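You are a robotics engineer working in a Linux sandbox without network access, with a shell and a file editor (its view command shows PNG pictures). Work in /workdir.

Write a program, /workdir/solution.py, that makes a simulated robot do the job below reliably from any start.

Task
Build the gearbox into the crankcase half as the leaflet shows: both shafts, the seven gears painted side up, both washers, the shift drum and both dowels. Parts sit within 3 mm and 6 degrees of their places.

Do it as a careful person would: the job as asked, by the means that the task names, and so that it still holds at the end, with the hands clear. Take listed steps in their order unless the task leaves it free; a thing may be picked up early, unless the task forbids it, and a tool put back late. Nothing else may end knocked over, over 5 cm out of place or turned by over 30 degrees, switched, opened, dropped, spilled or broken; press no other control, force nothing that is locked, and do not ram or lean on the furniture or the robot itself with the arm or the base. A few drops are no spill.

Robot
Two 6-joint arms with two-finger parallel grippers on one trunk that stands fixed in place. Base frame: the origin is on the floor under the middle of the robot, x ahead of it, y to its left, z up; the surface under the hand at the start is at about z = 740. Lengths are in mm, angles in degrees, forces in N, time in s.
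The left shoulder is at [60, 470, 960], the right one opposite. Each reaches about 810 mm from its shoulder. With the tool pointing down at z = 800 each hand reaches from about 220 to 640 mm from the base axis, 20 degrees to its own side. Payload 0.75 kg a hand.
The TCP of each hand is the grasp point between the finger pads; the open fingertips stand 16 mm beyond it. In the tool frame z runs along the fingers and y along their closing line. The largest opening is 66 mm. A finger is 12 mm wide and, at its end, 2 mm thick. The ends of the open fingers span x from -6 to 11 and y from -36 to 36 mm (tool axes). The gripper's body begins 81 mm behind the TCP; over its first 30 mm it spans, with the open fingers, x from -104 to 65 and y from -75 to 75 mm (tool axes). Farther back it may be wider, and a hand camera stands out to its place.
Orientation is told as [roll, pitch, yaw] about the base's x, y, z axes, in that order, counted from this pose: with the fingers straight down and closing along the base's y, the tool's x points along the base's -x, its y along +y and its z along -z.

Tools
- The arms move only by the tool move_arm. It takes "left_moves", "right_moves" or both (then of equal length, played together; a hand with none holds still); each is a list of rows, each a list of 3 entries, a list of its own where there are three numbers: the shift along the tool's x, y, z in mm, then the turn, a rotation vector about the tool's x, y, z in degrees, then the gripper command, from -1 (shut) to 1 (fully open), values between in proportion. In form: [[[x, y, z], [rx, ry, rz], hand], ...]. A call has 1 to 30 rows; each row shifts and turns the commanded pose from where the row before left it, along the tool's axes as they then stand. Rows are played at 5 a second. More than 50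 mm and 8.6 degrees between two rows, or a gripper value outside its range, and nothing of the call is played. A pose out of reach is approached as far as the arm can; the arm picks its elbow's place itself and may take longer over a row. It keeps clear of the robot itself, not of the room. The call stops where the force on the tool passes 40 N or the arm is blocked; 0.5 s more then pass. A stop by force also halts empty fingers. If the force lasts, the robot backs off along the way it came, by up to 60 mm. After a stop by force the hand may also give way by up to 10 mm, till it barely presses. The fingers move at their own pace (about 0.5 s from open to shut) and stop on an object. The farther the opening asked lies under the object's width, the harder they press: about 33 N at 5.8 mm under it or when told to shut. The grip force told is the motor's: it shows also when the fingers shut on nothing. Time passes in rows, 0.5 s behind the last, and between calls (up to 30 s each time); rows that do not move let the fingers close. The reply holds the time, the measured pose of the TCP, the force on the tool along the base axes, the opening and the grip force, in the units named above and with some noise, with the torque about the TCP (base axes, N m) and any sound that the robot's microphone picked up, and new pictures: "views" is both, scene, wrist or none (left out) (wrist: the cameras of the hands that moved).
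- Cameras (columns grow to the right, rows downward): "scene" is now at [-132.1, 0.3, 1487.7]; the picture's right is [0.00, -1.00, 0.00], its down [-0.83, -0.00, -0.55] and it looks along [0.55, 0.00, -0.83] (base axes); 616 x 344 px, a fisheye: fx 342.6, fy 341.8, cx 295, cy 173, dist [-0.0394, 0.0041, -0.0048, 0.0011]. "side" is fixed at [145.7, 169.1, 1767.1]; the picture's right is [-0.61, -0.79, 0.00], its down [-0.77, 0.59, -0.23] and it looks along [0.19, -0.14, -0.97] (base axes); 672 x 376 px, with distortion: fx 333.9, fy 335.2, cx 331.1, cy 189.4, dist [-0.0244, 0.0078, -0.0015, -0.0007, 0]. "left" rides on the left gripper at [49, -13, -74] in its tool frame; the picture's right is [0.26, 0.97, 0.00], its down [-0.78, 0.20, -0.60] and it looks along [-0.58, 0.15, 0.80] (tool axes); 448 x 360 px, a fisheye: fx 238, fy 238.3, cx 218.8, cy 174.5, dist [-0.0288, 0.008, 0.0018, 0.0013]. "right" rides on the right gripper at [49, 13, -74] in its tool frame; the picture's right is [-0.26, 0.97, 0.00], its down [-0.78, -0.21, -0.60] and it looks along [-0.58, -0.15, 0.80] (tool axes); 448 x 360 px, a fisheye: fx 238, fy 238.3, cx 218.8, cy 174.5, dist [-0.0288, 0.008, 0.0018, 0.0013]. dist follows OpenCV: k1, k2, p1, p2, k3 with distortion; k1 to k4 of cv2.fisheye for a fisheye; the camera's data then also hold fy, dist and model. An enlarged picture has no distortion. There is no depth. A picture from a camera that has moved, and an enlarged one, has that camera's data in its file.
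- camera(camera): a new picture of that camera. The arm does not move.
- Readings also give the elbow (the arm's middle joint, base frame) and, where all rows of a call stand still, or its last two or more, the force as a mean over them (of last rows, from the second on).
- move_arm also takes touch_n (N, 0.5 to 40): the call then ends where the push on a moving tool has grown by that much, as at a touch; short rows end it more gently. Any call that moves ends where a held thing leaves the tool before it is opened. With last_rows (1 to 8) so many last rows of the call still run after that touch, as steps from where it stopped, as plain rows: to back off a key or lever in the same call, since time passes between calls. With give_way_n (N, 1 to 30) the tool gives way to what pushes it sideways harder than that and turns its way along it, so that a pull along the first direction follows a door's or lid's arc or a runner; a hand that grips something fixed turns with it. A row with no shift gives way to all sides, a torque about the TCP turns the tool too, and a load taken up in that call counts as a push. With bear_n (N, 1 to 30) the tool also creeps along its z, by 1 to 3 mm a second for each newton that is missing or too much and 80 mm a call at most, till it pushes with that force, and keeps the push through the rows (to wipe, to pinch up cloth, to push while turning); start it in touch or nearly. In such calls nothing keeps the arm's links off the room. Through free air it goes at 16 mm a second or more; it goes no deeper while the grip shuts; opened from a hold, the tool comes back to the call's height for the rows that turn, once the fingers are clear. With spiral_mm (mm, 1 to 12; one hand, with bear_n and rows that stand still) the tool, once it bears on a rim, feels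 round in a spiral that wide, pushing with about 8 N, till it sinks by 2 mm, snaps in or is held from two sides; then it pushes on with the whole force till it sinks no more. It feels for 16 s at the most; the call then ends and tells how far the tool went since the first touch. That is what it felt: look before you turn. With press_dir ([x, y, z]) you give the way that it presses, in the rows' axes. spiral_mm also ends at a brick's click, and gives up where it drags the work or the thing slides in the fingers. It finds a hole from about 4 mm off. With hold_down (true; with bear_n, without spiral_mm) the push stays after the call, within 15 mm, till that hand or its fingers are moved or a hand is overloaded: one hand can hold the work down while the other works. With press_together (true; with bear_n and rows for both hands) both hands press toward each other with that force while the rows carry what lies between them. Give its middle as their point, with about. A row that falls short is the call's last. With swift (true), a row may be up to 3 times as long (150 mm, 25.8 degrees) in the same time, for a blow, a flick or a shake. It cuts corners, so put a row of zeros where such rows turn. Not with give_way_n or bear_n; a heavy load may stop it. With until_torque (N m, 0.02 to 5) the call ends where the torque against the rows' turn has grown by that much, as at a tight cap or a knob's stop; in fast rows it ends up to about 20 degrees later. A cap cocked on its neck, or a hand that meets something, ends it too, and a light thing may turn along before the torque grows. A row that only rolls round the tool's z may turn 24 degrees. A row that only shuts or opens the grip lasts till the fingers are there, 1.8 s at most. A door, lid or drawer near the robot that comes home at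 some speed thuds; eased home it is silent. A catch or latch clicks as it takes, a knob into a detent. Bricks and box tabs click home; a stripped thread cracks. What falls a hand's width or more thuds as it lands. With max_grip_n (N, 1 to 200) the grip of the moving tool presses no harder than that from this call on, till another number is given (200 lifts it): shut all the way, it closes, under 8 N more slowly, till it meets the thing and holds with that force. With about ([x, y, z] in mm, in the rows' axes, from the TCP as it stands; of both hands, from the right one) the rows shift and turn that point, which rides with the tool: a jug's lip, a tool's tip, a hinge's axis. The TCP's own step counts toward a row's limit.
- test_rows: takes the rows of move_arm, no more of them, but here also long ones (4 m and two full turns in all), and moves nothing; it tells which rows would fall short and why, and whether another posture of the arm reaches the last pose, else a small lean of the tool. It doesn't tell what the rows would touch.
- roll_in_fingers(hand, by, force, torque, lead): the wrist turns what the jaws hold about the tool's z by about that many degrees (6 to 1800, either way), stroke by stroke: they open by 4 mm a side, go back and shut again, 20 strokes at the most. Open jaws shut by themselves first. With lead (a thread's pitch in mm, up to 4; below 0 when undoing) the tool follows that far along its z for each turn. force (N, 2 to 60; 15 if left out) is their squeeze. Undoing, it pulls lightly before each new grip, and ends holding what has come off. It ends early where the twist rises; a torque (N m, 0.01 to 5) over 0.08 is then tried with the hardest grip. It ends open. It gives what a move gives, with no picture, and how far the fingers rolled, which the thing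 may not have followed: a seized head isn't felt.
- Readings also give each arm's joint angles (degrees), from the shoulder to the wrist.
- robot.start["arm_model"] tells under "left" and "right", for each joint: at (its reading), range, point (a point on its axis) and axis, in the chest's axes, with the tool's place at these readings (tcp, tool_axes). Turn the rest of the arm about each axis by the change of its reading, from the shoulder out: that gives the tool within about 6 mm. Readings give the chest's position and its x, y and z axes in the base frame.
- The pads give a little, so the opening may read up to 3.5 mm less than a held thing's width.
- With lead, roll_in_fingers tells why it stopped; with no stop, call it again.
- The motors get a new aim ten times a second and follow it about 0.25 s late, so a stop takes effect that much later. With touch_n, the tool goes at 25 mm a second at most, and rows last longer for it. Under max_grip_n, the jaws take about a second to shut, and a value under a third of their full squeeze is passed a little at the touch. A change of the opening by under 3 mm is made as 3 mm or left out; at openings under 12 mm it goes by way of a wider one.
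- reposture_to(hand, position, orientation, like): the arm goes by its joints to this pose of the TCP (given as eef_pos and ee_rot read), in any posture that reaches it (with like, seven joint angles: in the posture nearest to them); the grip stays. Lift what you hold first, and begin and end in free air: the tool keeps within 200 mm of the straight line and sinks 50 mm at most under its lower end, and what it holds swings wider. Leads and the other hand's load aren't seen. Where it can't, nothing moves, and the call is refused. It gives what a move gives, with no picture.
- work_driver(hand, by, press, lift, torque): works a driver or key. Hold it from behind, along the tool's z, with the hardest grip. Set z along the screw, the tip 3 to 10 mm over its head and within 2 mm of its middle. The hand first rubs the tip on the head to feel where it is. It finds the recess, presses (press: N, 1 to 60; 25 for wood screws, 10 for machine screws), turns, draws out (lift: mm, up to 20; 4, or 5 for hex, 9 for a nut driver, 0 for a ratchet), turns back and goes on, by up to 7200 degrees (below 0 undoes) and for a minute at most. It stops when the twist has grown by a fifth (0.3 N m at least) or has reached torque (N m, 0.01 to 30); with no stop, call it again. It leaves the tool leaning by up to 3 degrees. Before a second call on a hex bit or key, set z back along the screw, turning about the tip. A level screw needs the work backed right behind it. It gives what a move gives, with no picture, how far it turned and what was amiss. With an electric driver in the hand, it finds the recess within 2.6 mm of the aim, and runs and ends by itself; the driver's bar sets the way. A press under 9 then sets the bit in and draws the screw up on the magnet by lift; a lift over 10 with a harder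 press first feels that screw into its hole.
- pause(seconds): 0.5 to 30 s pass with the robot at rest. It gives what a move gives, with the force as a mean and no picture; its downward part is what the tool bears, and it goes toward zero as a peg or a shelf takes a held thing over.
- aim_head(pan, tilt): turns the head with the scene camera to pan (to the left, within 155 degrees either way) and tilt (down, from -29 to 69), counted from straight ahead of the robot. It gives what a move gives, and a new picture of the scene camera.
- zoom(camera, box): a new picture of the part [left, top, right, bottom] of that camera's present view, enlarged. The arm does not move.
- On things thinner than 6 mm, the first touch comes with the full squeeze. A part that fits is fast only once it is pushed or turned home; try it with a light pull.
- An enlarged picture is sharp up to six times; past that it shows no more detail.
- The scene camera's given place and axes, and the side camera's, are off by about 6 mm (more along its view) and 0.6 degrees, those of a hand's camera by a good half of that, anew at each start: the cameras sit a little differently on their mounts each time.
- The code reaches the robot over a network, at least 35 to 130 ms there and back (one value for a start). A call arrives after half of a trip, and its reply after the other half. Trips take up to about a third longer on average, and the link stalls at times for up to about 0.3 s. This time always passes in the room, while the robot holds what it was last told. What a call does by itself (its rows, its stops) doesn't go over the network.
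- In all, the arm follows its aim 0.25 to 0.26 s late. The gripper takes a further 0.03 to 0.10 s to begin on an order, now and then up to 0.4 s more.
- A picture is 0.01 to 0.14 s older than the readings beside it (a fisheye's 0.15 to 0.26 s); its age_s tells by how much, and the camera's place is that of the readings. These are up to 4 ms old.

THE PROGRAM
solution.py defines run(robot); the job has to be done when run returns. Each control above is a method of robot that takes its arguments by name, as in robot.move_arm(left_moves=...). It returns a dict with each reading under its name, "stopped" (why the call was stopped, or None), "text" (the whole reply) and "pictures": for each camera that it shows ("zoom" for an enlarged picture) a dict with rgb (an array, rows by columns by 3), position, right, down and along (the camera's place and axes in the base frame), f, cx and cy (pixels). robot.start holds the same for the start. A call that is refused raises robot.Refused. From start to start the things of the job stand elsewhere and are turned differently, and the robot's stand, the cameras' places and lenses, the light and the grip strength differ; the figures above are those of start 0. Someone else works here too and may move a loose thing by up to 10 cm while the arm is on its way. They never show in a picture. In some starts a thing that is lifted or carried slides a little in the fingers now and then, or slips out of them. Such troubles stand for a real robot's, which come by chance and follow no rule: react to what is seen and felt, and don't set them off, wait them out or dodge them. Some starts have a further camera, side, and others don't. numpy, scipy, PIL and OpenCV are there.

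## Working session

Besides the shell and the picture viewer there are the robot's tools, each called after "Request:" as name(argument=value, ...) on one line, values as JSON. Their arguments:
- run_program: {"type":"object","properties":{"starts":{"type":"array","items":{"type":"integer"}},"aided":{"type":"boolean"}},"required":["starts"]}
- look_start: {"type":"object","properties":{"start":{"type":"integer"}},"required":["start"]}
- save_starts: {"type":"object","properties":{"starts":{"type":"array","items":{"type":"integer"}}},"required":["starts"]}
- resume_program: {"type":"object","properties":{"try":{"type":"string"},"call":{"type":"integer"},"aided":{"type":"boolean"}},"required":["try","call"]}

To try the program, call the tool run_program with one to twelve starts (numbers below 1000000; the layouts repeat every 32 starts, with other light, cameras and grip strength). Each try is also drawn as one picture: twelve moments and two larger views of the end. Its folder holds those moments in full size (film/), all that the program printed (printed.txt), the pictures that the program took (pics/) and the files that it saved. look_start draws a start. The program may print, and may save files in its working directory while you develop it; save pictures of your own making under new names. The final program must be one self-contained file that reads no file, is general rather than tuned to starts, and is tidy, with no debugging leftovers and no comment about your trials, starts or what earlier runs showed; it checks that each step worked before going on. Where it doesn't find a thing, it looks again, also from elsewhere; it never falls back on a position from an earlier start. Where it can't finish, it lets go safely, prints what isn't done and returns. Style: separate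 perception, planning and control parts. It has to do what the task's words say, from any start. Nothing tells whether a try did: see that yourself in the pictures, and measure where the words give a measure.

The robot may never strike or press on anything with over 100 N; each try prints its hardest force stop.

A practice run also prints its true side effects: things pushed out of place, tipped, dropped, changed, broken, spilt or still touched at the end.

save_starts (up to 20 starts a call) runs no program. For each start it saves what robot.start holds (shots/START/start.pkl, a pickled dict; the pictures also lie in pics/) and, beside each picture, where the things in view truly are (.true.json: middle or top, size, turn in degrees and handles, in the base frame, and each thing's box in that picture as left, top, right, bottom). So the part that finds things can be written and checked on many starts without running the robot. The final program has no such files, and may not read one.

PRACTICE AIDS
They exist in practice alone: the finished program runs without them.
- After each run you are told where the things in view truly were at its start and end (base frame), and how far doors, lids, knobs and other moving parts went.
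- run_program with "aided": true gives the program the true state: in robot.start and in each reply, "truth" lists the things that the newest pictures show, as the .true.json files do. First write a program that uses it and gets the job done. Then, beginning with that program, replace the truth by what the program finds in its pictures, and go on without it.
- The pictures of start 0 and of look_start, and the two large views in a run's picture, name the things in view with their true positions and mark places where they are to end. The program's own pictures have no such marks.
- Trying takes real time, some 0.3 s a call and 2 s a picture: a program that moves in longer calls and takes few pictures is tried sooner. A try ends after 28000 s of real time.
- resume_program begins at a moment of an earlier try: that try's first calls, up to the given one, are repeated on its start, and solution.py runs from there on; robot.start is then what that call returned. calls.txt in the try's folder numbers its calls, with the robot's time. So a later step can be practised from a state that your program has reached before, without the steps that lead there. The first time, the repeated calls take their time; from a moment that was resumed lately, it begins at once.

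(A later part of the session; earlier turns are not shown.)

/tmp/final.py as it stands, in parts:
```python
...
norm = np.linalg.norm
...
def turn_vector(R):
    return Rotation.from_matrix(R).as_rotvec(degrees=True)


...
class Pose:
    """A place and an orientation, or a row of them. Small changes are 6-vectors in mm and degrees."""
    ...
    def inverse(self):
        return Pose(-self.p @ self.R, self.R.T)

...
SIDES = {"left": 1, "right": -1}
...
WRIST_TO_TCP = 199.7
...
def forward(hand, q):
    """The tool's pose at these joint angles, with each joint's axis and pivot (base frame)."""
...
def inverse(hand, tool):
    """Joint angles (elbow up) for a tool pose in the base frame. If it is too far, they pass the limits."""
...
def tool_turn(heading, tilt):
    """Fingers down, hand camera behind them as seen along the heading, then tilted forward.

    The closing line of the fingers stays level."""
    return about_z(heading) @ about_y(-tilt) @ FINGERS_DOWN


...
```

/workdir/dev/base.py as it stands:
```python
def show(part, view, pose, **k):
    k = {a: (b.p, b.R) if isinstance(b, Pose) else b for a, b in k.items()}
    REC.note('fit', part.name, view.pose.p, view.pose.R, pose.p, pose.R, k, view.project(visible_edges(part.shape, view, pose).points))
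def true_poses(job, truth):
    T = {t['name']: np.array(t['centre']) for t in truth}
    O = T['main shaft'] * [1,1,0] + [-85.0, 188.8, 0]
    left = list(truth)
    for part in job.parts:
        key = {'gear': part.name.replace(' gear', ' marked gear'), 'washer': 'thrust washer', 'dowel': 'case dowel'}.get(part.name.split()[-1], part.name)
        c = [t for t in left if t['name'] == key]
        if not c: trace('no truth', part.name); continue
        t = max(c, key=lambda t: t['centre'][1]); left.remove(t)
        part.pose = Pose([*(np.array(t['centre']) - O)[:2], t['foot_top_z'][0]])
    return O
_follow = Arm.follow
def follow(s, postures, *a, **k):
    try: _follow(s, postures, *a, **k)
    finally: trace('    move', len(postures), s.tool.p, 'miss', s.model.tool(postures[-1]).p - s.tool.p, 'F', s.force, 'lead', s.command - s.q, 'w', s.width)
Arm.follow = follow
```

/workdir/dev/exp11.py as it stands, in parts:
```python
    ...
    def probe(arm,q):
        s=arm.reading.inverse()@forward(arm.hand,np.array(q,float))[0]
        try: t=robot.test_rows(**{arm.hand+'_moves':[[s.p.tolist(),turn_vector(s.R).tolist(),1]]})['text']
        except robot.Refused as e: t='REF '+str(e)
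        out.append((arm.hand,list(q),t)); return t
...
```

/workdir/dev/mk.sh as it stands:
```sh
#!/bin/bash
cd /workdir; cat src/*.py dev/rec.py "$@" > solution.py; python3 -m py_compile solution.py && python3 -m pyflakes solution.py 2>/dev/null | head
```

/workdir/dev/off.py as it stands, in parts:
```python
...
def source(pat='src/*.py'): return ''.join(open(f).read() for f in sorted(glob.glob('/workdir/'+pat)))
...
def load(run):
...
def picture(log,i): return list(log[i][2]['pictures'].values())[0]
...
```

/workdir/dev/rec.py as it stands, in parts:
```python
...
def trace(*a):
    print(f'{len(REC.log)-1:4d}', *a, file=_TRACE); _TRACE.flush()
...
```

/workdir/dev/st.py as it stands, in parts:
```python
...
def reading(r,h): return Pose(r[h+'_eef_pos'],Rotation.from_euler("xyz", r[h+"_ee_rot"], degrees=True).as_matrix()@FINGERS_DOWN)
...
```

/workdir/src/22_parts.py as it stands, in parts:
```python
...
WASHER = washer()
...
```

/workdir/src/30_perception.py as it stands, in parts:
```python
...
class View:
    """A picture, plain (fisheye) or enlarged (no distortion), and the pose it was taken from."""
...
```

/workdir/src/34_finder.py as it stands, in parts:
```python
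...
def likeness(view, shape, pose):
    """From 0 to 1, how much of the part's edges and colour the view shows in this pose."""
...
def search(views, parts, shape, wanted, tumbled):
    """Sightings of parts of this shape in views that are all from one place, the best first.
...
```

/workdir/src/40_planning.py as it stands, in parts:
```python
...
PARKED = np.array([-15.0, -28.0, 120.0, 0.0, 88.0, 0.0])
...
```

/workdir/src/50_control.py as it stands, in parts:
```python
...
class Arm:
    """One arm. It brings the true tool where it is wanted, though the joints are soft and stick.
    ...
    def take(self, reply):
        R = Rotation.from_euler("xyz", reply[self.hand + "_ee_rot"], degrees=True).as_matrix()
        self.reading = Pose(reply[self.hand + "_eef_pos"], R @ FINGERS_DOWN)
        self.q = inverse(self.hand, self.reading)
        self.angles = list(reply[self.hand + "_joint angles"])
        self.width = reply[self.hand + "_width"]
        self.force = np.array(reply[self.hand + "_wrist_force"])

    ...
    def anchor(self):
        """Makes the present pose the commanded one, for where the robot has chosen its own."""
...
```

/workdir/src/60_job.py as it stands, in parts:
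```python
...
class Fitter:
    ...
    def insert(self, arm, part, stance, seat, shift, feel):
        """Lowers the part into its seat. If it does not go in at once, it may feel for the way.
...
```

Request:
run_program(starts=[219])

```text
start 219: the program ran to its end; ended at 56 s after 369 calls; force stops 0; side effects: none; picture: runs/030_start219/film.png
truly, at the start (base frame, mm): main shaft middle [500.0, -105.0, 803.0], turned 90.0 degrees; countershaft middle [450.0, -155.0, 795.0], turned 90.0 degrees; red marked gear middle [451.0, 357.0, 748.0], turned -155.0 degrees; yellow marked gear middle [529.0, 265.0, 748.0], turned 12.0 degrees; green marked gear middle [255.0, 54.0, 748.0], turned 121.0 degrees; blue marked gear middle [363.0, 330.0, 748.0], turned 67.0 degrees; white marked gear middle [280.0, 290.0, 748.0], turned -135.0 degrees; orange marked gear middle [282.0, 222.0, 748.0], turned -123.0 degrees; purple marked gear middle [355.0, 263.0, 748.0], turned -51.0 degrees; thrust washer middle [256.0, -50.0, 741.0], turned 105.0 degrees; case dowel middle [274.0, 134.0, 750.0], turned -50.0 degrees; thrust washer middle [266.0, -143.0, 746.0], turned 85.0 degrees; case dowel middle [371.0, -205.0, 750.0], turned -159.0 degrees; shift drum middle [297.0, -225.0, 785.0], turned 118.0 degrees; red bullet plug middle [252.0, -286.0, 746.0], turned 0.0 degrees; yellow bullet plug middle [324.0, -286.0, 746.0], turned 0.0 degrees
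truly, at the end (base frame, mm): main shaft middle [500.0, -105.0, 803.0], turned 90.0 degrees; countershaft middle [450.0, -155.0, 795.0], turned 90.0 degrees; red marked gear middle [451.0, 357.0, 748.0], turned -155.0 degrees; yellow marked gear middle [529.0, 265.0, 748.0], turned 12.0 degrees; green marked gear middle [255.0, 54.0, 748.0], turned 121.0 degrees; blue marked gear middle [363.0, 330.0, 748.0], turned 67.0 degrees; white marked gear middle [280.0, 290.0, 748.0], turned -135.0 degrees; orange marked gear middle [282.0, 222.0, 748.0], turned -123.0 degrees; purple marked gear middle [355.0, 263.0, 748.0], turned -51.0 degrees; thrust washer middle [256.0, -50.0, 741.0], turned 105.0 degrees; case dowel middle [274.0, 134.0, 750.0], turned -50.0 degrees; thrust washer middle [266.0, -143.0, 746.0], turned 85.0 degrees; case dowel middle [371.0, -205.0, 750.0], turned -159.0 degrees; shift drum middle [297.0, -225.0, 785.0], turned 118.0 degrees; white bullet plug middle [288.0, -316.0, 746.0], turned 0.0 degrees; green bullet plug middle [360.0, -336.0, 746.0], turned 0.0 degrees
left 60 (100,) ......
left 60 (110,) ......
left 60 (116,) ......
left 60 (125,) ......
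left 60 (135,) ......
left 64 (100,) ......
left 64 (110,) ......
left 64 (116,) ......
left 64 (125,) ......
left 64 (135,) ......
left 68 (100,) ......
left 68 (110,) ......
left 68 (116,) ......
left 68 (125,) ......
left 68 (135,) ......
left 70 (100,) ......
left 70 (110,) ......
left 70 (116,) ......
left 70 (125,) ......
left 70 (135,) BBBB..
left 72 (100,) ......
left 72 (110,) ......
left 72 (116,) ......
left 72 (125,) ..BBB.
left 72 (135,) BBBBB.
left 75 (100,) ......
left 75 (110,) ....BB
left 75 (116,) ..BBBB
left 75 (125,) BBBBBB
left 75 (135,) BBBBBB
left 78 (100,) ....BB
left 78 (110,) ..BBBB
left 78 (116,) .BBBBB
left 78 (125,) BBBBBB
left 78 (135,) BBBBBB
left 82 (100,) ...BBB
left 82 (110,) .BBBBB
left 82 (116,) .BBBBB
left 82 (125,) BBBBBB
left 82 (135,) BBBBBB
left 88 (100,) ...BBB
left 88 (110,) .BBBBB
left 88 (116,) .BBBBB
left 88 (125,) BBBBBB
left 88 (135,) BBBBBB
right 68 (100,) ......
right 68 (110,) ......
right 68 (116,) ......
right 68 (125,) ......
right 68 (135,) .B....
right 72 (100,) ......
right 72 (110,) ......
right 72 (116,) ....B.
right 72 (125,) ..BBBB
right 72 (135,) BBBBBB
right 78 (100,) ....BB
right 78 (110,) ..BBBB
right 78 (116,) .BBBBB
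right 78 (125,) BBBBBB
right 78 (135,) BBBBBB
every row is in reach
["left hand would fall short: row 1 (row 1: the arm would meet the robot's body; short by 4.0 mm and 0.0 degrees; no clear posture reaches the last pose from here; it does with the tool turned by [-14.0, 5.0, -3.0] degrees about the base axes)", "left hand would fall short: row 1 (row 1: the arm would meet the robot's body; short by 31.0 mm and 2.0 degrees; no clear posture reaches the last pose from here; it does with the tool turned by [-6.0, 13.0, -4.0] degrees about the base axes)", "left hand would fall short: row 1 (row 1: the arm would meet the robot's body; short by 40.0 mm and 2.0 degrees; no clear posture reaches the last pose from here; it does with the tool turned by [-6.0, 13.0, -4.0] degrees about the base axes)"]
calls 370 real 56 cpu 1 MB 99
```

```bash
cd /workdir && cat > /tmp/a.py <<'E'
import sys; sys.path.insert(0,'/workdir/dev')
from off import *
exec(source('src/[01]*.py'))
out=pickle.load(open('runs/030_start219/probe.pkl','rb'))
rows=[]
for h,q,t in out:
    tool,ax,pv=forward(h,np.array(q,float)); s=SIDES[h]
    e,w=pv[2]*[1,s,1],pv[4]*[1,s,1]
    m=re.search(r'short by ([\d.]+)',t)
    rows.append((('body' in t),float(m.group(1)) if m else 0,e,w,tool.p*[1,s,1],h,q))
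def seg(e,w,c):
    ts=np.linspace(0,1,41)[:,None]; P=e+(w-e)*ts
    return norm(P[:,:2]-c,axis=1).min()
best=[]
B=np.array([r[0] for r in rows])
for cx in range(-200,140,10):
  for cy in range(0,120,10):
    d=np.array([seg(r[2],r[3],np.array([cx,cy])) for r in rows])
    for th in np.arange(d.min(),d.max(),1.0):
        best.append((((d<th)!=B).sum(),cx,cy,th))
best.sort(); print(best[:8])
for r in rows:
    if r[0] and r[1]<12: print(r[1],r[2],r[3],r[4],r[5],r[6])
for q in ([71.6,54.5,61,-3,60,69],[71.2,53.1,63.5,11,33,-30]):
    tool,ax,pv=forward('left',np.array(q,float)); print(pv[2],pv[4],seg(pv[2],pv[4],np.array(best[0][1:3])))
E
python3 /tmp/a.py
```

```text
[(np.int64(58), 20, 80, np.float64(139.5884858429579)), (np.int64(59), -70, 80, np.float64(226.53161283818275)), (np.int64(60), -200, 0, np.float64(373.24450648163764)), (np.int64(60), -200, 0, np.float64(374.24450648163764)), (np.int64(60), -200, 0, np.float64(375.24450648163764)), (np.int64(60), -200, 0, np.float64(376.24450648163764)), (np.int64(60), -200, 0, np.float64(377.24450648163764)), (np.int64(60), -200, 0, np.float64(378.24450648163764))]
4.0 [ 128.94  280.58 1190.03] [201.5   81.25 977.9 ] [219.17  32.68 785.01] left [70, 30, 105, 0, 30, 50]
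4.0 [ 126.56  221.59 1125.56] [196.35 -38.86 994.05] [209.73 -88.78 801.15] left [75, 46, 70, 0, 49, 55]
11.0 [  93.19  233.87 1151.54] [ 132.42  -45.3  1048.93] [139.61 -96.48 856.03] left [82, 40, 70, 0, 55, 62]
[ 148.01  205.44 1085.73] [233.48 -51.49 956.58] 161.07935211092146
[ 148.84  209.05 1092.5 ] [235.28 -44.89 958.18] 163.54967811848462
```

```bash
cd /workdir && cat > /tmp/a.py <<'E'
import sys; sys.path.insert(0,'/workdir/dev')
from off import *
exec(source('src/[01]*.py'))
from scipy.optimize import differential_evolution
out=pickle.load(open('runs/030_start219/probe.pkl','rb'))
rows=[]
for h,q,t in out:
    tool,ax,pv=forward(h,np.array(q,float)); s=SIDES[h]
    e,w=pv[2]*[1,s,1],pv[4]*[1,s,1]
    m=re.search(r'short by ([\d.]+)',t)
    rows.append((('body' in t),float(m.group(1)) if m else 0,e,w,tool.p*[1,s,1],h,q))
B=np.array([r[0] for r in rows])
ts=np.linspace(0,1,16)[:,None]
F=np.array([r[2]+(r[3]-r[2])*ts for r in rows]); G=np.array([r[3]+(r[4]-r[3])*ts*0.6 for r in rows])
def dist(P,p):
    X,Y,Z,z0=p[:4]
    d=np.stack([np.maximum(0,P[...,0]-X),np.maximum(0,np.abs(P[...,1])-Y),np.maximum(0,np.maximum(P[...,2]-Z,z0-P[...,2]))],-1)
    return norm(d,axis=-1).min(-1)
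def loss(p):
    m=np.minimum(dist(F,p)-p[4],dist(G,p)-p[5])
    return np.where(B,np.maximum(0,m+1),np.maximum(0,1-m)).clip(0,10).sum()
r=differential_evolution(loss,[(0,220),(0,300),(850,1150),(700,950),(10,120),(10,120)],seed=1,maxiter=150,tol=1e-4)
p=r.x; m=np.minimum(dist(F,p)-p[4],dist(G,p)-p[5]); print(p,r.fun,((m<0)!=B).sum())
for q in ([71.6,54.5,61,-3,60,69],[71.2,53.1,63.5,11,33,-30]):
    tool,ax,pv=forward('left',np.array(q,float)); print(pv[2],pv[4],dist(pv[2]+(pv[4]-pv[2])*ts,p)-p[4],dist(pv[4]+(tool.p-pv[4])*ts*.6,p)-p[5])
for k,r in enumerate(rows):
    if abs(m[k])<12 or (m[k]<0)!=B[k]: print(r[0],round(m[k],1),r[1],r[3],r[6])
E
python3 /tmp/a.py
```

```text
[142.1  105.51 850.   862.57  15.62  84.37] 68.52407382530458 13
[ 148.01  205.44 1085.73] [233.48 -51.49 956.58] 124.764179113147 14.155258681390848
[ 148.84  209.05 1092.5 ] [235.28 -44.89 958.18] 127.15392007715876 16.97204252023583
False 1.0 0 [214.98  86.42 977.9 ] [68, 30, 105, 0, 30, 48]
False 10.9 0 [228.79  52.22 939.4 ] [68, 40, 95, 0, 30, 48]
False 10.7 0 [225.61  15.   979.46] [70, 40, 85, 0, 40, 50]
True -4.3 31.0 [214.11  46.59 939.4 ] [70, 40, 95, 0, 30, 50]
True -0.5 40.0 [220.51  29.   913.43] [70, 46, 89, 0, 30, 50]
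True 2.5 19.0 [225.95  14.06 885.64] [70, 52, 83, 0, 30, 50]
False 4.1 0 [230.36   1.94 856.34] [70, 58, 77, 0, 30, 50]
False 10.2 0 [222.79 -31.02 994.05] [72, 46, 70, 0, 49, 52]
False 10.5 0 [227.7  -46.14 966.26] [72, 52, 64, 0, 49, 52]
False -0.4 0 [ 198.23   44.58 1017.96] [72, 30, 95, 0, 40, 52]
False -6.0 0 [209.63   9.5  979.46] [72, 40, 85, 0, 40, 52]
True -2.7 19.0 [215.41  -8.3  953.49] [72, 46, 79, 0, 40, 52]
True -0.2 43.0 [220.32 -23.42 925.7 ] [72, 52, 73, 0, 40, 52]
True 1.4 34.0 [224.31 -35.69 896.4 ] [72, 58, 67, 0, 40, 52]
False 1.9 0 [227.33 -44.99 865.92] [72, 64, 61, 0, 40, 52]
False -1.0 0 [216.94 -13.02 825.86] [72, 64, 71, 0, 30, 52]
False 8.7 0 [ 210.48  -91.6  1016.38] [75, 58, 42, 0, 65, 55]
False 1.0 0 [ 213.01 -101.04  985.89] [75, 64, 36, 0, 65, 55]
False 2.6 0 [ 199.52  -50.71 1022.95] [75, 46, 64, 0, 55, 55]
False -8.8 0 [203.64 -66.06 995.17] [75, 52, 58, 0, 55, 55]
True -11.6 14.0 [206.98 -78.53 965.87] [75, 58, 52, 0, 55, 55]
True -11.1 51.0 [209.51 -87.97 935.38] [75, 64, 46, 0, 55, 55]
False -5.3 0 [ 191.5   -20.78 1020.02] [75, 40, 76, 0, 49, 55]
False 6.8 0 [ 178.2   -86.08 1045.68] [78, 52, 48, 0, 65, 58]
False 5.0 0 [ 168.19  -38.99 1048.93] [78, 40, 70, 0, 55, 58]
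False 11.1 0 [ 157.97    9.09 1058.52] [78, 30, 86, 0, 49, 58]
True -2.4 18.0 [ 139.12  -92.98 1045.68] [82, 52, 48, 0, 65, 62]
True -1.2 11.0 [ 132.42  -45.3  1048.93] [82, 40, 70, 0, 55, 62]
False 8.4 0 [ 125.58    3.38 1058.52] [82, 30, 86, 0, 49, 62]
True -1.0 20.0 [  79.84  -98.16 1045.68] [88, 52, 48, 0, 65, 68]
True -1.2 12.0 [  78.16  -50.05 1048.93] [88, 40, 70, 0, 55, 68]
False 8.4 0 [  76.44   -0.92 1058.52] [88, 30, 86, 0, 49, 68]
False 1.0 0 [214.98  86.42 977.9 ] [68, 30, 105, 0, 30, 48]
True 10.9 36.0 [228.79  52.22 939.4 ] [68, 40, 95, 0, 30, 48]
False 10.2 0 [222.79 -31.02 994.05] [72, 46, 70, 0, 49, 52]
False 10.5 0 [227.7  -46.14 966.26] [72, 52, 64, 0, 49, 52]
True 12.1 42.0 [231.69 -58.42 936.96] [72, 58, 58, 0, 49, 52]
False -0.4 0 [ 198.23   44.58 1017.96] [72, 30, 95, 0, 40, 52]
False -6.0 0 [209.63   9.5  979.46] [72, 40, 85, 0, 40, 52]
True -2.7 34.0 [215.41  -8.3  953.49] [72, 46, 79, 0, 40, 52]
True -0.2 84.0 [220.32 -23.42 925.7 ] [72, 52, 73, 0, 40, 52]
True 1.4 128.0 [224.31 -35.69 896.4 ] [72, 58, 67, 0, 40, 52]
True 1.9 172.0 [227.33 -44.99 865.92] [72, 64, 61, 0, 40, 52]
True -1.0 232.0 [216.94 -13.02 825.86] [72, 64, 71, 0, 30, 52]
False 6.8 0 [ 178.2   -86.08 1045.68] [78, 52, 48, 0, 65, 58]
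False 5.0 0 [ 168.19  -38.99 1048.93] [78, 40, 70, 0, 55, 58]
False 11.1 0 [ 157.97    9.09 1058.52] [78, 30, 86, 0, 49, 58]
```

```bash
cd /workdir && cat > dev/exp11.py <<'E'
def main(robot):
    arms={h:Arm(robot,h) for h in SIDES}
    for a in arms.values(): a.anchor(); a.follow([PARKED])
    for hand,heading,tilt in (('left',0,0),('right',0,0),('left',-90,0),('left',0,25),('left',-90,25),('left',90,25)):
        arm=arms[hand]; s=SIDES[hand]; R=tool_turn(s*heading,tilt)
        q=inverse(hand,Pose(np.array([330,0,1130.])+R[:,2]*WRIST_TO_TCP,R))
        arm.take(robot.pause(seconds=0.5)); arm.follow([PARKED+[0,0,-25,0,0,0],q],still=2)
        print(hand,heading,tilt)
        def bad(w):
            step=arm.reading.inverse()@Pose(w*[1,s,1]+R[:,2]*WRIST_TO_TCP,R)
            t=robot.test_rows(**{hand+'_moves':[[step.p.tolist(),turn_vector(step.R).tolist(),1]]})['text']
            return 'body' in t
        for z in (915,940,965,1000):
            row=[]
            for y in (-100,-50,0,50,100,170,250):
                lo,hi=170,298
                for _ in range(5):
                    m=(lo+hi)/2
                    if bad(np.array([m,y,z])): lo=m
                    else: hi=m
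                row.append(int(hi))
            print('  ',z,row)
        arm.follow([PARKED+[0,0,-25,0,0,0],PARKED])
E
dev/mk.sh dev/base.py dev/exp11.py
```

```text
(no output)
```

Request:
run_program(starts=[219])

```text
start 219: the program ran to its end; ended at 191 s after 865 calls; force stops 0; side effects: none; picture: runs/031_start219/film.png
truly, at the start (base frame, mm): main shaft middle [500.0, -105.0, 803.0], turned 90.0 degrees; countershaft middle [450.0, -155.0, 795.0], turned 90.0 degrees; red marked gear middle [451.0, 357.0, 748.0], turned -155.0 degrees; yellow marked gear middle [529.0, 265.0, 748.0], turned 12.0 degrees; green marked gear middle [255.0, 54.0, 748.0], turned 121.0 degrees; blue marked gear middle [363.0, 330.0, 748.0], turned 67.0 degrees; white marked gear middle [280.0, 290.0, 748.0], turned -135.0 degrees; orange marked gear middle [282.0, 222.0, 748.0], turned -123.0 degrees; purple marked gear middle [355.0, 263.0, 748.0], turned -51.0 degrees; thrust washer middle [256.0, -50.0, 741.0], turned 105.0 degrees; case dowel middle [274.0, 134.0, 750.0], turned -50.0 degrees; thrust washer middle [266.0, -143.0, 746.0], turned 85.0 degrees; case dowel middle [371.0, -205.0, 750.0], turned -159.0 degrees; shift drum middle [297.0, -225.0, 785.0], turned 118.0 degrees; red bullet plug middle [252.0, -286.0, 746.0], turned 0.0 degrees; yellow bullet plug middle [324.0, -286.0, 746.0], turned 0.0 degrees
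truly, at the end (base frame, mm): main shaft middle [500.0, -105.0, 803.0], turned 90.0 degrees; countershaft middle [450.0, -155.0, 795.0], turned 90.0 degrees; red marked gear middle [451.0, 357.0, 748.0], turned -155.0 degrees; yellow marked gear middle [529.0, 265.0, 748.0], turned 12.0 degrees; green marked gear middle [255.0, 54.0, 748.0], turned 121.0 degrees; blue marked gear middle [363.0, 330.0, 748.0], turned 67.0 degrees; white marked gear middle [280.0, 290.0, 748.0], turned -135.0 degrees; orange marked gear middle [282.0, 222.0, 748.0], turned -123.0 degrees; purple marked gear middle [355.0, 263.0, 748.0], turned -51.0 degrees; thrust washer middle [256.0, -50.0, 741.0], turned 105.0 degrees; case dowel middle [274.0, 134.0, 750.0], turned -50.0 degrees; thrust washer middle [266.0, -143.0, 746.0], turned 85.0 degrees; case dowel middle [371.0, -205.0, 750.0], turned -159.0 degrees; shift drum middle [297.0, -225.0, 785.0], turned 118.0 degrees; white bullet plug middle [288.0, -316.0, 746.0], turned 0.0 degrees; green bullet plug middle [360.0, -336.0, 746.0], turned 0.0 degrees
left 0 0
   915 [234, 242, 242, 242, 242, 242, 242]
   940 [234, 242, 242, 242, 242, 242, 242]
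   965 [206, 206, 202, 202, 202, 202, 206]
   1000 [194, 194, 194, 194, 194, 194, 194]
right 0 0
   915 [238, 242, 242, 242, 242, 242, 242]
   940 [242, 242, 242, 242, 242, 242, 242]
   965 [206, 206, 206, 206, 206, 206, 206]
   1000 [194, 194, 194, 194, 194, 194, 198]
left -90 0
   915 [242, 254, 254, 254, 254, 254, 254]
   940 [250, 254, 254, 254, 254, 254, 254]
   965 [238, 238, 238, 238, 238, 238, 238]
   1000 [230, 230, 230, 230, 230, 234, 234]
left 0 25
   915 [182, 182, 182, 182, 182, 182, 182]
   940 [182, 182, 182, 182, 182, 182, 182]
   965 [182, 178, 182, 182, 182, 182, 182]
   1000 [174, 174, 174, 174, 174, 174, 174]
left -90 25
   915 [242, 250, 250, 250, 250, 250, 250]
   940 [230, 250, 250, 250, 250, 250, 250]
   965 [234, 234, 234, 234, 234, 234, 234]
   1000 [222, 222, 222, 222, 222, 222, 226]
left 90 25
   915 [246, 254, 250, 254, 250, 250, 254]
   940 [250, 250, 250, 250, 250, 250, 254]
   965 [238, 238, 234, 238, 238, 238, 238]
   1000 [226, 226, 226, 226, 226, 226, 230]
calls 866 real 148 cpu 2 MB 100
```

```bash
cd /workdir && sed -n 268,374p src/22_parts.py
```

```text
class Part:
    """A part of the gearbox, where it belongs and where it was last seen."""

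    def __init__(self, name, shape, place, height, mouth, carrier=None):
        self.name, self.shape = name, shape
        self.seat = Seat(Pose((*place, height)), mouth, carrier)
        self.pose = self.last_seen = None
        self.fitted = False

    @property
    def middle(self):
        return self.pose.apply(self.shape.middle)

    def hides(self, points, eye):
        if self.pose is None:
            return np.zeros(len(points), bool)
        return self.shape.hides(self.pose.local(points), self.pose.local(eye), 1.0)

    def is_over(self, shape, pose):
        """Whether it is in the way of a part that goes straight up from this pose, or down into it."""
        hull = self.pose.local(pose.apply(shape.hull))
        return any(self.shape.contains(hull + self.pose.R[2] * rise, -1.5).any() for rise in range(6, 40, 6))


def gearbox():
    """All parts in the order of the leaflet."""
    foot = BEARING_Z - 15.6
    main = Part("main shaft", MAIN_SHAFT, MAIN_BEARING, foot, BEARING_Z)
    counter = Part("countershaft", COUNTERSHAFT, COUNTER_BEARING, foot, BEARING_Z)

    def threaded(name, shape, shaft, height):
        return Part(name, shape, shaft.seat.pose.p[:2], foot + height, foot + shaft.shape.length, shaft)

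    stacks = [(counter, 18.1, ("red", "yellow", "green", "blue")), (main, 33.2, ("white", "orange", "purple"))]
    return [main, counter,
            *(threaded(f"{colour} gear", GEARS[colour], shaft, lowest + 15.25 * k)
              for shaft, lowest, colours in stacks for k, colour in enumerate(colours)),
            threaded("main shaft's washer", WASHER, main, 79),
            threaded("countershaft's washer", WASHER, counter, 79),
            Part("shift drum", DRUM, DRUM_BEARING, BEARING_Z - 14, BEARING_Z),
            Part("left dowel", DOWEL, DOWEL_BOSSES[0], RIM_Z - 8, RIM_Z),
            Part("right dowel", DOWEL, DOWEL_BOSSES[1], RIM_Z - 8, RIM_Z)]


OPEN = 66.0
FINGERTIP = 16.3
PINCH = np.array([2.5, 0.0, 11.0])


class Block:
    """A convex piece of the gripper between two rectangles, each (z, x from, x to, y from, y to)."""

    def __init__(self, near, far, spacing):
        near, far = np.array(near, float), np.array(far, float)
        corners = [(x, y, r[0]) for r in (near, far) for x in r[1:3] for y in r[3:5]]
        self.planes = np.unique(ConvexHull(corners).equations.round(6), axis=0)
        points, layers = [], np.linspace(near, far, int(abs(far[0] - near[0]) / spacing) + 2)
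        for k, (z, *sides) in enumerate(layers):
            xs, ys = (np.linspace(a, b, int((b - a) / spacing) + 2) for a, b in (sides[:2], sides[2:]))
            layer = grid(xs, ys, [z])
            rim = np.isin(layer[:, 0], sides[:2]) | np.isin(layer[:, 1], sides[2:])
            points.append(layer[rim | (k == 0)])
        self.points = np.vstack(points)

    def hides(self, points, eye, margin):
        start = points @ self.planes[:, :3].T + self.planes[:, 3] - margin
        end = self.planes[:, :3] @ eye + self.planes[:, 3] - margin
        crossing = start / (start - end + 1e-12)
        enter = np.where(start > 0, np.where(end > 0, 2, crossing), 0).max(1)
        leave = np.where((start <= 0) & (end > 0), crossing, 1).min(1)
        return enter < leave


FINGER = [Block((FINGERTIP, -3.3, 8.3, 0.6, 2.2), (-5, -11, 12.5, 1.8, 11.3), 2.0),
          Block((-5, -11, 12.5, 1.8, 11.3), (-42, -27, 21, 4, 27), 4.0),
          Block((-44, -29, 28, 4, 30), (-81, -29, 28, 4, 32), 8.0)]
HOUSING = [Block((-81, -32, 32, -75, 75), (-115, -32, 32, -75, 75), 9.0),
           Block((-72, 35, 65, -28, 28), (-111, 30, 65, -28, 28), 9.0),
           Block((-85, -104, -55, -25, 25), (-140, -104, -30, -25, 25), 9.0),
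           Block((-115, -40, 40, -40, 40), (-230, -40, 40, -40, 40), 14.0)]
FINGER_POINTS = np.vstack([block.points for block in FINGER])
HOUSING_POINTS = np.vstack([block.points for block in HOUSING])


@lru_cache(200)
def gripper_points(width, closing_to=OPEN):
    """Points all over the gripper at this opening, and on its fingertips as they close (tool frame)."""
    finger = np.vstack([FINGER_POINTS + [0, width / 2, 0],
                        *(FINGER[0].points[::2] + [0, y, 0] for y in np.arange(closing_to / 2, width / 2, 2.5))])
    return np.vstack([finger, finger * [1, -1, 1], HOUSING_POINTS])


@dataclass
class Fingers:
    """The fingers, as something that stands in the camera's way."""
    tool: Pose
    width: float

    def hides(self, points, eye):
        hidden = np.zeros(len(points), bool)
        for sign in (1, -1):
            local, seen_from = (self.tool.local(p) * [1, sign, 1] - [0, self.width / 2, 0] for p in (points, eye))
            for block in FINGER:
                hidden |= block.hides(local, seen_from, 0.0)
        return hidden
```

```bash
cd /workdir && cat runs/02[3-9]_*/trace.txt | grep "TROUBLE" | grep -v "holding" | sed -E 's/^ *[0-9]+ TROUBLE //; s/(red|yellow|green|blue|white|orange|purple) gear/gear/; s/(main shaft|countershaft).s washer/washer/; s/(left|right) dowel/dowel/' | sort | uniq -c | sort -rn | head -40; echo; grep -H "measure .*washer" runs/02[0-9]_*/trace.txt | python3 -c "
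import sys,re
for l in sys.stdin:
    m=re.findall(r'\[([^\]]*)\]',l); a=list(map(float,m[1].split()))
    if a[2]<0.985: print(l.strip()[5:].replace('/trace.txt','')[:150])
"; grep -h "seated .*washer" runs/02[5-9]_*/trace.txt | awk '{print int(100*(sqrt($(NF>0?6:6)/$7*$8)+0.1))}' | sort -n | tr '\n' ' '
```

```text
     10 washer there is no way to take it
     10 gear it left the fingers
      9 washer it is nowhere to be seen
      8 washer it left the fingers
      7 washer it cannot be taken as planned
      6 gear it is not where it was seen
      5 washer it is not where it was seen
      4 dowel the fingers did not close on it
      3 washer the fingers did not close on it
      3 shift drum there is no way to take it
      3 shift drum it is not where it was seen
      3 gear it cannot be taken as planned
      3 dowel it is not where it was seen
      2 washer it cannot be made out in the fingers
      2 washer a pose was out of reach
      2 gear it is nowhere to be seen
      2 dowel it is not in its seat
      1 washer it is not in its seat
      1 main shaft it does not find its way in
      1 gear the fingers did not close on it
      1 dowel it sits badly in the fingers

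020_start53: 538 measure main shaft's washer 85 89 77 86 0.9 [-153.23 -182.06  745.15] [-0.3   0.01  0.95] moved [-1.2   1.13  1.23]
020_start53: 557 measure main shaft's washer 86 86 59 86 0.9 [-145.77 -194.72  745.18] [ 0.   -0.37  0.93] moved [ 0.29 -0.79  0.26]
020_start63: 378 measure countershaft's washer 86 86 52 85 0.89 [-157.63 -235.78  743.84] [-0.31  0.02  0.95] moved [-1.06  0.05 -0.24]
021_start13:1207 measure countershaft's washer 82 87 79 85 0.88 [-167.86 -180.36  745.02] [-0.24  0.01  0.97] moved [-0.49  1.12  1.28]
022_start25:1912 measure main shaft's washer 86 86 68 85 0.89 [-165.05 -183.5   744.75] [-0.32  0.11  0.94] moved [ 0.02 -0.03  0.74]
023_start82: 525 measure main shaft's washer 41 82 25 82 0.28 [-142.55 -140.1   750.22] [0.42 0.71 0.56] moved [-1.03  0.02 -0.71]
023_start82: 703 measure main shaft's washer 26 64 19 64 0.31 [-143.45 -140.54  748.97] [0.49 0.33 0.81] moved [-1.65  1.3  -0.11]
023_start93: 425 measure main shaft's washer 82 86 57 86 0.86 [-134.33 -191.15  746.33] [-0.01 -0.39  0.92] moved [-0.24 -0.24  0.79]
024_start75: 455 measure main shaft's washer 87 87 75 88 0.9 [-151.31 -239.06  745.43] [-0.11 -0.36  0.92] moved [-0.54  0.58  0.2 ]
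025_start66: 381 measure main shaft's washer 85 85 64 85 0.89 [-128.54 -230.69  747.67] [-0.    0.5   0.87] moved [-0.96  0.47  0.9 ]
025_start71: 468 measure countershaft's washer 86 86 76 86 0.9 [-159.38 -185.6   744.34] [-0.31 -0.04  0.95] moved [-0.88 -0.22  0.34]
025_start73: 608 measure main shaft's washer 86 86 59 86 0.9 [-155.21 -219.63  744.45] [-0.    0.28  0.96] moved [-0.91  0.21  0.73]
025_start77: 388 measure main shaft's washer 84 86 54 86 0.89 [-168.63 -180.81  744.31] [-0.32  0.03  0.95] moved [-1.86  0.16  0.66]
025_start79: 456 measure countershaft's washer 87 87 76 84 0.89 [-138.17 -237.96  747.32] [ 0.01 -0.48  0.88] moved [-0.82  0.78  0.86]
026_start80: 493 measure countershaft's washer 86 86 71 85 0.89 [-164.2  -184.46  745.18] [-0.26  0.02  0.97] moved [-0.66  0.57  1.14]
026_start83: 402 measure countershaft's washer 85 86 59 86 0.86 [-153.97 -243.15  745.14] [-0.14 -0.34  0.93] moved [-0.57 -0.84  0.71]
026_start85: 449 measure countershaft's washer 86 86 78 85 0.89 [-152.89 -182.23  744.84] [-0.31  0.    0.95] moved [-0.41  1.3   1.  ]
026_start89: 466 measure main shaft's washer 88 88 58 88 0.9 [-166.46 -183.47  743.97] [-0.34  0.04  0.94] moved [-0.91  0.5   0.01]
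026_start91: 431 measure countershaft's washer 77 86 58 86 0.9 [-149.85 -227.14  746.67] [-0.03  0.37  0.93] moved [-0.89  0.12  1.64]
029_start214: 494 measure main shaft's washer 85 86 84 85 0.89 [-152.42 -229.35  746.1 ] [-0.14  0.34  0.93] moved [-1.    0.54  1.2 ]
029_start219: 426 measure countershaft's washer 86 86 69 86 0.9 [-149.22 -227.36  745.46] [-0.03  0.39  0.92] moved [-0.24 -0.21  0.31]
029_start219: 444 measure countershaft's washer 83 86 80 87 0.9 [-149.12 -227.22  746.55] [-0.45  0.58  0.68] moved [-0.17 -0.47 -1.24]
029_start219: 449 measure countershaft's washer 83 87 83 86 0.9 [-149.02 -227.19  746.49] [-0.45  0.52  0.72] moved [ 0.1   0.02 -0.06]
029_start219: 614 measure countershaft's washer 17 86 15 87 0.08 [-150.66 -223.85  746.92] [0.31 0.38 0.87] moved [-7.91 -4.68  0.3 ]
029_start223: 411 measure main shaft's washer 86 86 82 87 0.9 [-157.23 -235.6   743.93] [-0.3   0.02  0.95] moved [-0.02  0.71 -0.22]
029_start226: 429 measure main shaft's washer 83 85 83 85 0.89 [-128.69 -231.1   747.9 ] [-0.    0.5   0.87] moved [-0.83  0.13  1.1 ]
029_start231: 417 measure countershaft's washer 86 86 52 85 0.9 [-159.38 -185.31  744.03] [-0.28 -0.03  0.96] moved [-0.2   0.51 -0.06]
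10 10 10 10 10 10 10 10 10 10 10 10 10 10 10 10 10 10 10 10 10 10 10 10 10 10 10 10 10 10 10 10 68 70 70 72 72 72 74 75 76 76 77 77 77 77 77 78 78 80 80 81 82 82 83 84 84 84 85 85 86 86 86 86 86 
```

```bash
cd /workdir && sed -n 1,215p src/30_perception.py
```

```text
# ======================================================================================
# Perception
# ======================================================================================

def sample(image, pixels):
    """The image's values at these (column, row) places, interpolated."""
    flat = pixels.reshape(-1, 2).astype(np.float32)
    padded = np.vstack([flat, np.zeros((1024 - len(flat) % 1024, 2), np.float32)]).reshape(-1, 1024, 2)
    values = cv2.remap(image, padded, None, cv2.INTER_LINEAR, borderMode=cv2.BORDER_CONSTANT)
    return values.reshape((-1,) + image.shape[2:])[:len(flat)].reshape(pixels.shape[:-1] + image.shape[2:])


def stated_pose(picture):
    """The camera's pose in the base frame, as the robot states it."""
    u, _, vt = np.linalg.svd(np.column_stack([picture["right"], picture["down"], picture["along"]]))
    return Pose(picture["position"], u @ vt)


def edge_strength(slope, contrast):
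    """How much of a change of colour goes the expected way."""
    signed = np.maximum(*((slope * contrast[..., k, :]).sum(-1) for k in (0, 1)))
    return np.where(contrast.any((-2, -1)), signed, norm(slope, axis=-1))


def shade_gain(rgb):
    """For each pixel, the factor that makes edges in the dark count as much as those in the light."""
    coarse = cv2.resize(rgb.mean(2), (48, 48), interpolation=cv2.INTER_AREA)
    brightest = cv2.GaussianBlur(cv2.dilate(coarse, np.ones((5, 5))), (0, 0), 1)
    return cv2.resize(np.clip(170 / (brightest + 1), 1, 2.2), rgb.shape[1::-1])


class View:
    """A picture, plain (fisheye) or enlarged (no distortion), and the pose it was taken from."""

    def __init__(self, picture, pose, balance=1.0, blockers=()):
        self.rgb = (picture["rgb"] * balance).astype(np.float32)
        self.hsv = cv2.cvtColor(cv2.GaussianBlur(self.rgb, (0, 0), 0.6), cv2.COLOR_RGB2HSV)
        self.rgb *= 170 / max(np.percentile(self.rgb[::4, ::4].mean(2), 97), 90)
        self.gain = shade_gain(self.rgb)
        self.pose = pose
        self.blockers = list(blockers)
        self.focal = np.array([picture["f"], picture.get("fy", picture["f"])])
        self.centre = np.array([picture["cx"], picture["cy"]])
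        self.fisheye = picture["dist"] if picture.get("model") == "fisheye" else None
        self.size = np.array(self.rgb.shape[1::-1])
        self.slopes, self.tints = {}, {}

    def forget(self):
        """Drops the pictures that were worked out from this one; they take much memory."""
        self.slopes, self.tints = {}, {}

    def stretch(self, angle):
        return np.polyval([*self.fisheye[::-1], 1], angle * angle)

    def pixels(self, local):
        """Where points in the camera's own frame appear."""
        if self.fisheye is None:
            return local[..., :2] / np.maximum(local[..., 2:], 1e-3) * self.focal + self.centre
        off_axis = np.hypot(local[..., 0], local[..., 1]) + 1e-9
        angle = np.arctan2(off_axis, local[..., 2])
        return local[..., :2] * (angle * self.stretch(angle) / off_axis)[..., None] * self.focal + self.centre

    def project(self, points):
        return self.pixels(self.pose.local(points))

    def framed(self, points, border=4):
        local = self.pose.local(points)
        pixels = self.pixels(local)
        inside = ((pixels > border) & (pixels < self.size - 1 - border)).all(-1)
        return inside & (local[..., 2] > 0.55 * norm(local, axis=-1))

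    def sees(self, points):
        seen = self.framed(points)
        for blocker in self.blockers:
            seen[seen] = ~blocker.hides(points[seen], self.pose.p)
        return seen

    def scale(self, point):
        """Pixels a millimetre at this point."""
        return self.focal[0] / norm(point - self.pose.p)

    def normals(self, edges):
        """Where the edge points appear, and the direction across each edge in the picture."""
        pixels = self.project(edges.points)
        tangent = self.project(edges.points + edges.tangents * 0.1) - pixels
        across = self.project(edges.points + edges.across * 0.1) - pixels
        normal = unit(tangent[:, ::-1] * [-1, 1])
        return pixels, normal * np.where((normal * across).sum(1) < 0, -1, 1)[:, None]

    def edge_offsets(self, pixels, normal, contrast, reach):
        """How far along its normal each edge lies from where it is expected, and whether it shows."""
        steps = np.arange(-reach - 1.5, reach + 1.6, 0.5)
        line = pixels[:, None] + normal[:, None] * steps[:, None]
        sideways = (normal[:, ::-1] * [-1, 1])[:, None]
        colours = sum(sample(self.rgb, line + sideways * k) for k in (-1, 0, 1)) / 3
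        slope = gaussian_filter1d(colours, 1.3, axis=1, order=1) * 2 / math.sqrt(3)
        strength = edge_strength(slope, contrast[:, None]) * sample(self.gain, pixels)[:, None]
        inner = strength[:, 1:-1]
        peaks = (inner > strength[:, :-2]) & (inner >= strength[:, 2:])
        merit = np.where(peaks, np.minimum(inner, 20) * np.exp(-0.7 * (steps[1:-1] / reach) ** 2), 0)
        best, rows = merit.argmax(1) + 1, np.arange(len(pixels))
        before, top, after = (strength[rows, best + k] for k in (-1, 0, 1))
        offsets = steps[best] + 0.25 * (before - after) / np.minimum(before - 2 * top + after, -1e-6)
        return offsets, (merit.max(1) > 0) & (top > 3.5) & (np.abs(offsets) <= reach)

    def tint(self, colours):
        """A picture that is 1 where one of these colours shows, else 0."""
        if colours not in self.tints:
            self.tints[colours] = np.any([colour.shows(self.hsv) for colour in colours], 0).astype(np.float32)
        return self.tints[colours]

    def agreement(self, pixels, normal, contrast, blur):
        """From 0 to 1, how well the picture shows edges with these normals at these places."""
        if blur not in self.slopes:
            smooth = cv2.GaussianBlur(self.rgb, (0, 0), blur)
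            self.slopes[blur] = [cv2.Sobel(smooth, cv2.CV_32F, dx, 1 - dx) * self.gain[..., None] for dx in (1, 0)]
        right, down = (sample(slope, pixels) for slope in self.slopes[blur])
        x, y = normal.T.astype(np.float32)[..., None]
        across, along = right * x + down * y, down * x - right * y
        strength = np.maximum(edge_strength(across, unit(contrast).astype(np.float32)), 0)
        askew = norm(along, axis=-1) * np.sqrt(strength / (norm(across, axis=-1) + 1e-3))
        return (strength / (np.hypot(strength, askew) + 45 / blur)) ** 2


@dataclass
class Fit:
    """A pose that was fitted to pictures, and how many of the expected edge points agree."""
    pose: Pose
    information: np.ndarray
    matched: int
    expected: int

    @property
    def share(self):
        return self.matched / (self.expected + 8)

    @property
    def evidence(self):
        return self.matched - 0.3 * (self.expected - self.matched)


def stiffness(*spreads):
    return np.diag(1 / np.square(np.array(spreads, float)))


def align(views, outline, guess, prior, reaches):
    """Moves a thing from the guessed pose till its edges meet those in the pictures.

    outline(view, pose) gives the thing's edges that the view can see. prior is the information
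    matrix of the guess, and reaches are the search widths of the rounds, in pixels."""
    pose, information, matched, expected = guess, np.zeros((6, 6)), 0, 0
    for reach in reaches:
        rows, misses, expected = [np.zeros((0, 6))], [np.zeros(0)], 0
        for view in views:
            edges = outline(view, pose)
            if len(edges) < 3:
                continue
            coarseness = np.clip(view.scale(pose.p if norm(pose.p - view.pose.p) > 1 else CASE_MIDDLE) / 2.5, 1, 2)
            pixels, normal = view.normals(edges)
            offsets, found = view.edge_offsets(pixels, normal, edges.contrast, reach * coarseness)
            gain = np.column_stack([((view.project(edges.points + step) - pixels) * normal).sum(1) / 0.05
                                    for step in np.eye(3) * 0.05])
            rows.append(np.hstack([gain, np.cross(edges.points - pose.p, gain) * RAD])[found] / coarseness)
            misses.append(offsets[found] / coarseness)
            expected += len(edges)
        rows, misses = np.vstack(rows), np.concatenate(misses)
        change, pull = np.zeros(6), prior @ pose.change_to(guess)
        for width in (0.8, 0.6, 0.4, 0.4, 0.4):
            weights = 2.5 / (1 + ((misses - rows @ change) / (reach * width)) ** 2) ** 2
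            information = rows.T @ (rows * weights[:, None])
            change = np.linalg.solve(information + prior, rows.T @ (weights * misses) + pull)
        pose = pose.nudged(change)
        matched = int((np.abs(misses - rows @ change) < 0.8).sum())
    return Fit(pose, information, matched, expected)


def distinct_best(scores, places, spacing, count):
    """Indices of the best scores whose places lie at least `spacing` apart."""
    chosen, scores = [], np.array(scores, float)
    while len(chosen) < count and np.isfinite(scores.max(initial=-np.inf)):
        chosen.append(scores.argmax())
        scores[norm(places - places[chosen[-1]], axis=1) < spacing] = -np.inf
    return chosen


def locate_camera(views, prior, reaches=(5, 3, 2, 2)):
    """The true pose of the camera that took these views, from the crankcase's edges in them."""
    camera = views[0].pose
    edges = Edges.join([CASE_EDGES])
    seen = {id(view): edges[view.sees(edges.points)].placed(Pose(-camera.p)) for view in views}
    fit = align(views, lambda view, pose: seen[id(view)].placed(pose), Pose(camera.p), prior, reaches)
    fit.pose = Pose(camera.p) @ fit.pose.inverse() @ camera
    return fit


def box_round(view, points, least):
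    """A square of the picture, within its frame, that holds these points."""
    pixels = view.project(points)
    low, high = pixels.min(0), pixels.max(0)
    half = min(max((high - low).max() / 2 + 6, least), view.size.min() / 2 - 1)
    middle = np.clip((low + high) / 2, half, view.size - 1 - half)
    return [int(v) for v in (*(middle - half), *(middle + half))]


def white_balance(view):
    """The gains of red, green and blue that give the crankcase's floor its usual grey."""
    floor = grid([-45, -30, 30, 45], [-60, -40, -20, 0], [CASE_FLOOR_Z])
    floor = floor[view.sees(floor)]
    if len(floor) < 4:
        return np.ones(3)
    colours = sample(cv2.blur(view.rgb, (3, 3)), view.project(floor)) + 1
    return np.array([1.05, 1, 0.95]) / np.median(colours / colours[:, 1:2], 0)


def search_camera(view, prior):
```

```bash
cd /workdir && cat dev/w4.py; cat > /tmp/a.py <<'E'
import sys; sys.path.insert(0,'/workdir/dev')
from off import *
exec(source('src/[0-4]*.py')); trace=lambda *a:None
cases=[]
for d in sorted(glob.glob('runs/02[3-9]_*')):
    if not os.path.exists(d+'/log.pkl'): continue
    log,notes=load(d)
    for n in notes:
        if n[1]=='fit' and 'washer' in n[2] and n[6][2,2]<0.985 and n[5][2]<750 and not n[7].get('width'):
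            p=picture(log,n[0]); v=View(dict(p,rgb=p['rgb']),Pose(n[3],n[4])); pose=Pose(n[5],n[6])
            if likeness(v,WASHER,pose)>0.7: cases.append((d[9:],n[0],dict(p,rgb=p['rgb']),n[3],n[4],n[5],n[6]))
pickle.dump(cases,open('dev/lean.pkl','wb')); print(len(cases))
E
OMP_NUM_THREADS=1 python3 /tmp/a.py
```

```text
exec(open('/workdir/dev/fd.py').read())
from multiprocessing import Pool
def washer(c,ro=13.72,ri=8.95,hi=1.8):
    c=np.array(c,float); a,b=(-c,c)
    return Shape([(0, ro), (2, ro)], ri,[(0.2, ro, a, 1), (hi, ro, a, -1), (hi, ri, b, 1), (0.2, ri, b, -1)],[], WASHER.grips, [(2, 11.4)], WASHER.colours)
V={'new':WASHER}
def one(d):
    global WASHER
    D=data(d); bench=D['bench']; out=[]; parts=gearbox()
    low=lambda places: bench.height(places,-2)<RACK_Z+2
    T=[t['b'] for t in D['truth'] if t['name']=='thrust washer']
    for p in parts:
        t=[t for t in D['truth'] if t['name']==p.name.replace(' gear',' marked gear')]
        if t and 'gear' in p.name: p.pose=Pose([*t[0]['b'][:2],740])
    for views in [D['tiles']]+[[v] for v in D['hands'][1::2]]:
        row=[]
        for v in views: v.blockers=v.blockers+parts
        for name,shape in V.items():
            WASHER=shape
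            S=search(views,parts,shape,low,False)
            good=[max([s.merit for s in S if norm(t-s.pose.apply(shape.middle))<5],default=0) for t in T]; bad=[s.merit for s in S if min([norm(t-s.pose.apply(shape.middle)) for t in T],default=0)>=7]
            row.append((good+[0,0])[:2]+[max(bad,default=0)])
        out.append((len(views)>1,np.array(row)))
    return out
with Pool(2) as P: R=sum(P.map(one,RUNS),[])
for tiles in (True,False):
    A=np.array([r for t,r in R if t==tiles]); seen=A[:,:,:2].max(1)>0.4
    for j,name in enumerate(V): print(tiles,name,'good',seen.sum(),np.percentile(A[:,j,:2][seen],[0,5,10,25,50]).round(2),'bad',np.sort(A[:,j,2])[-5:].round(2))
24
```

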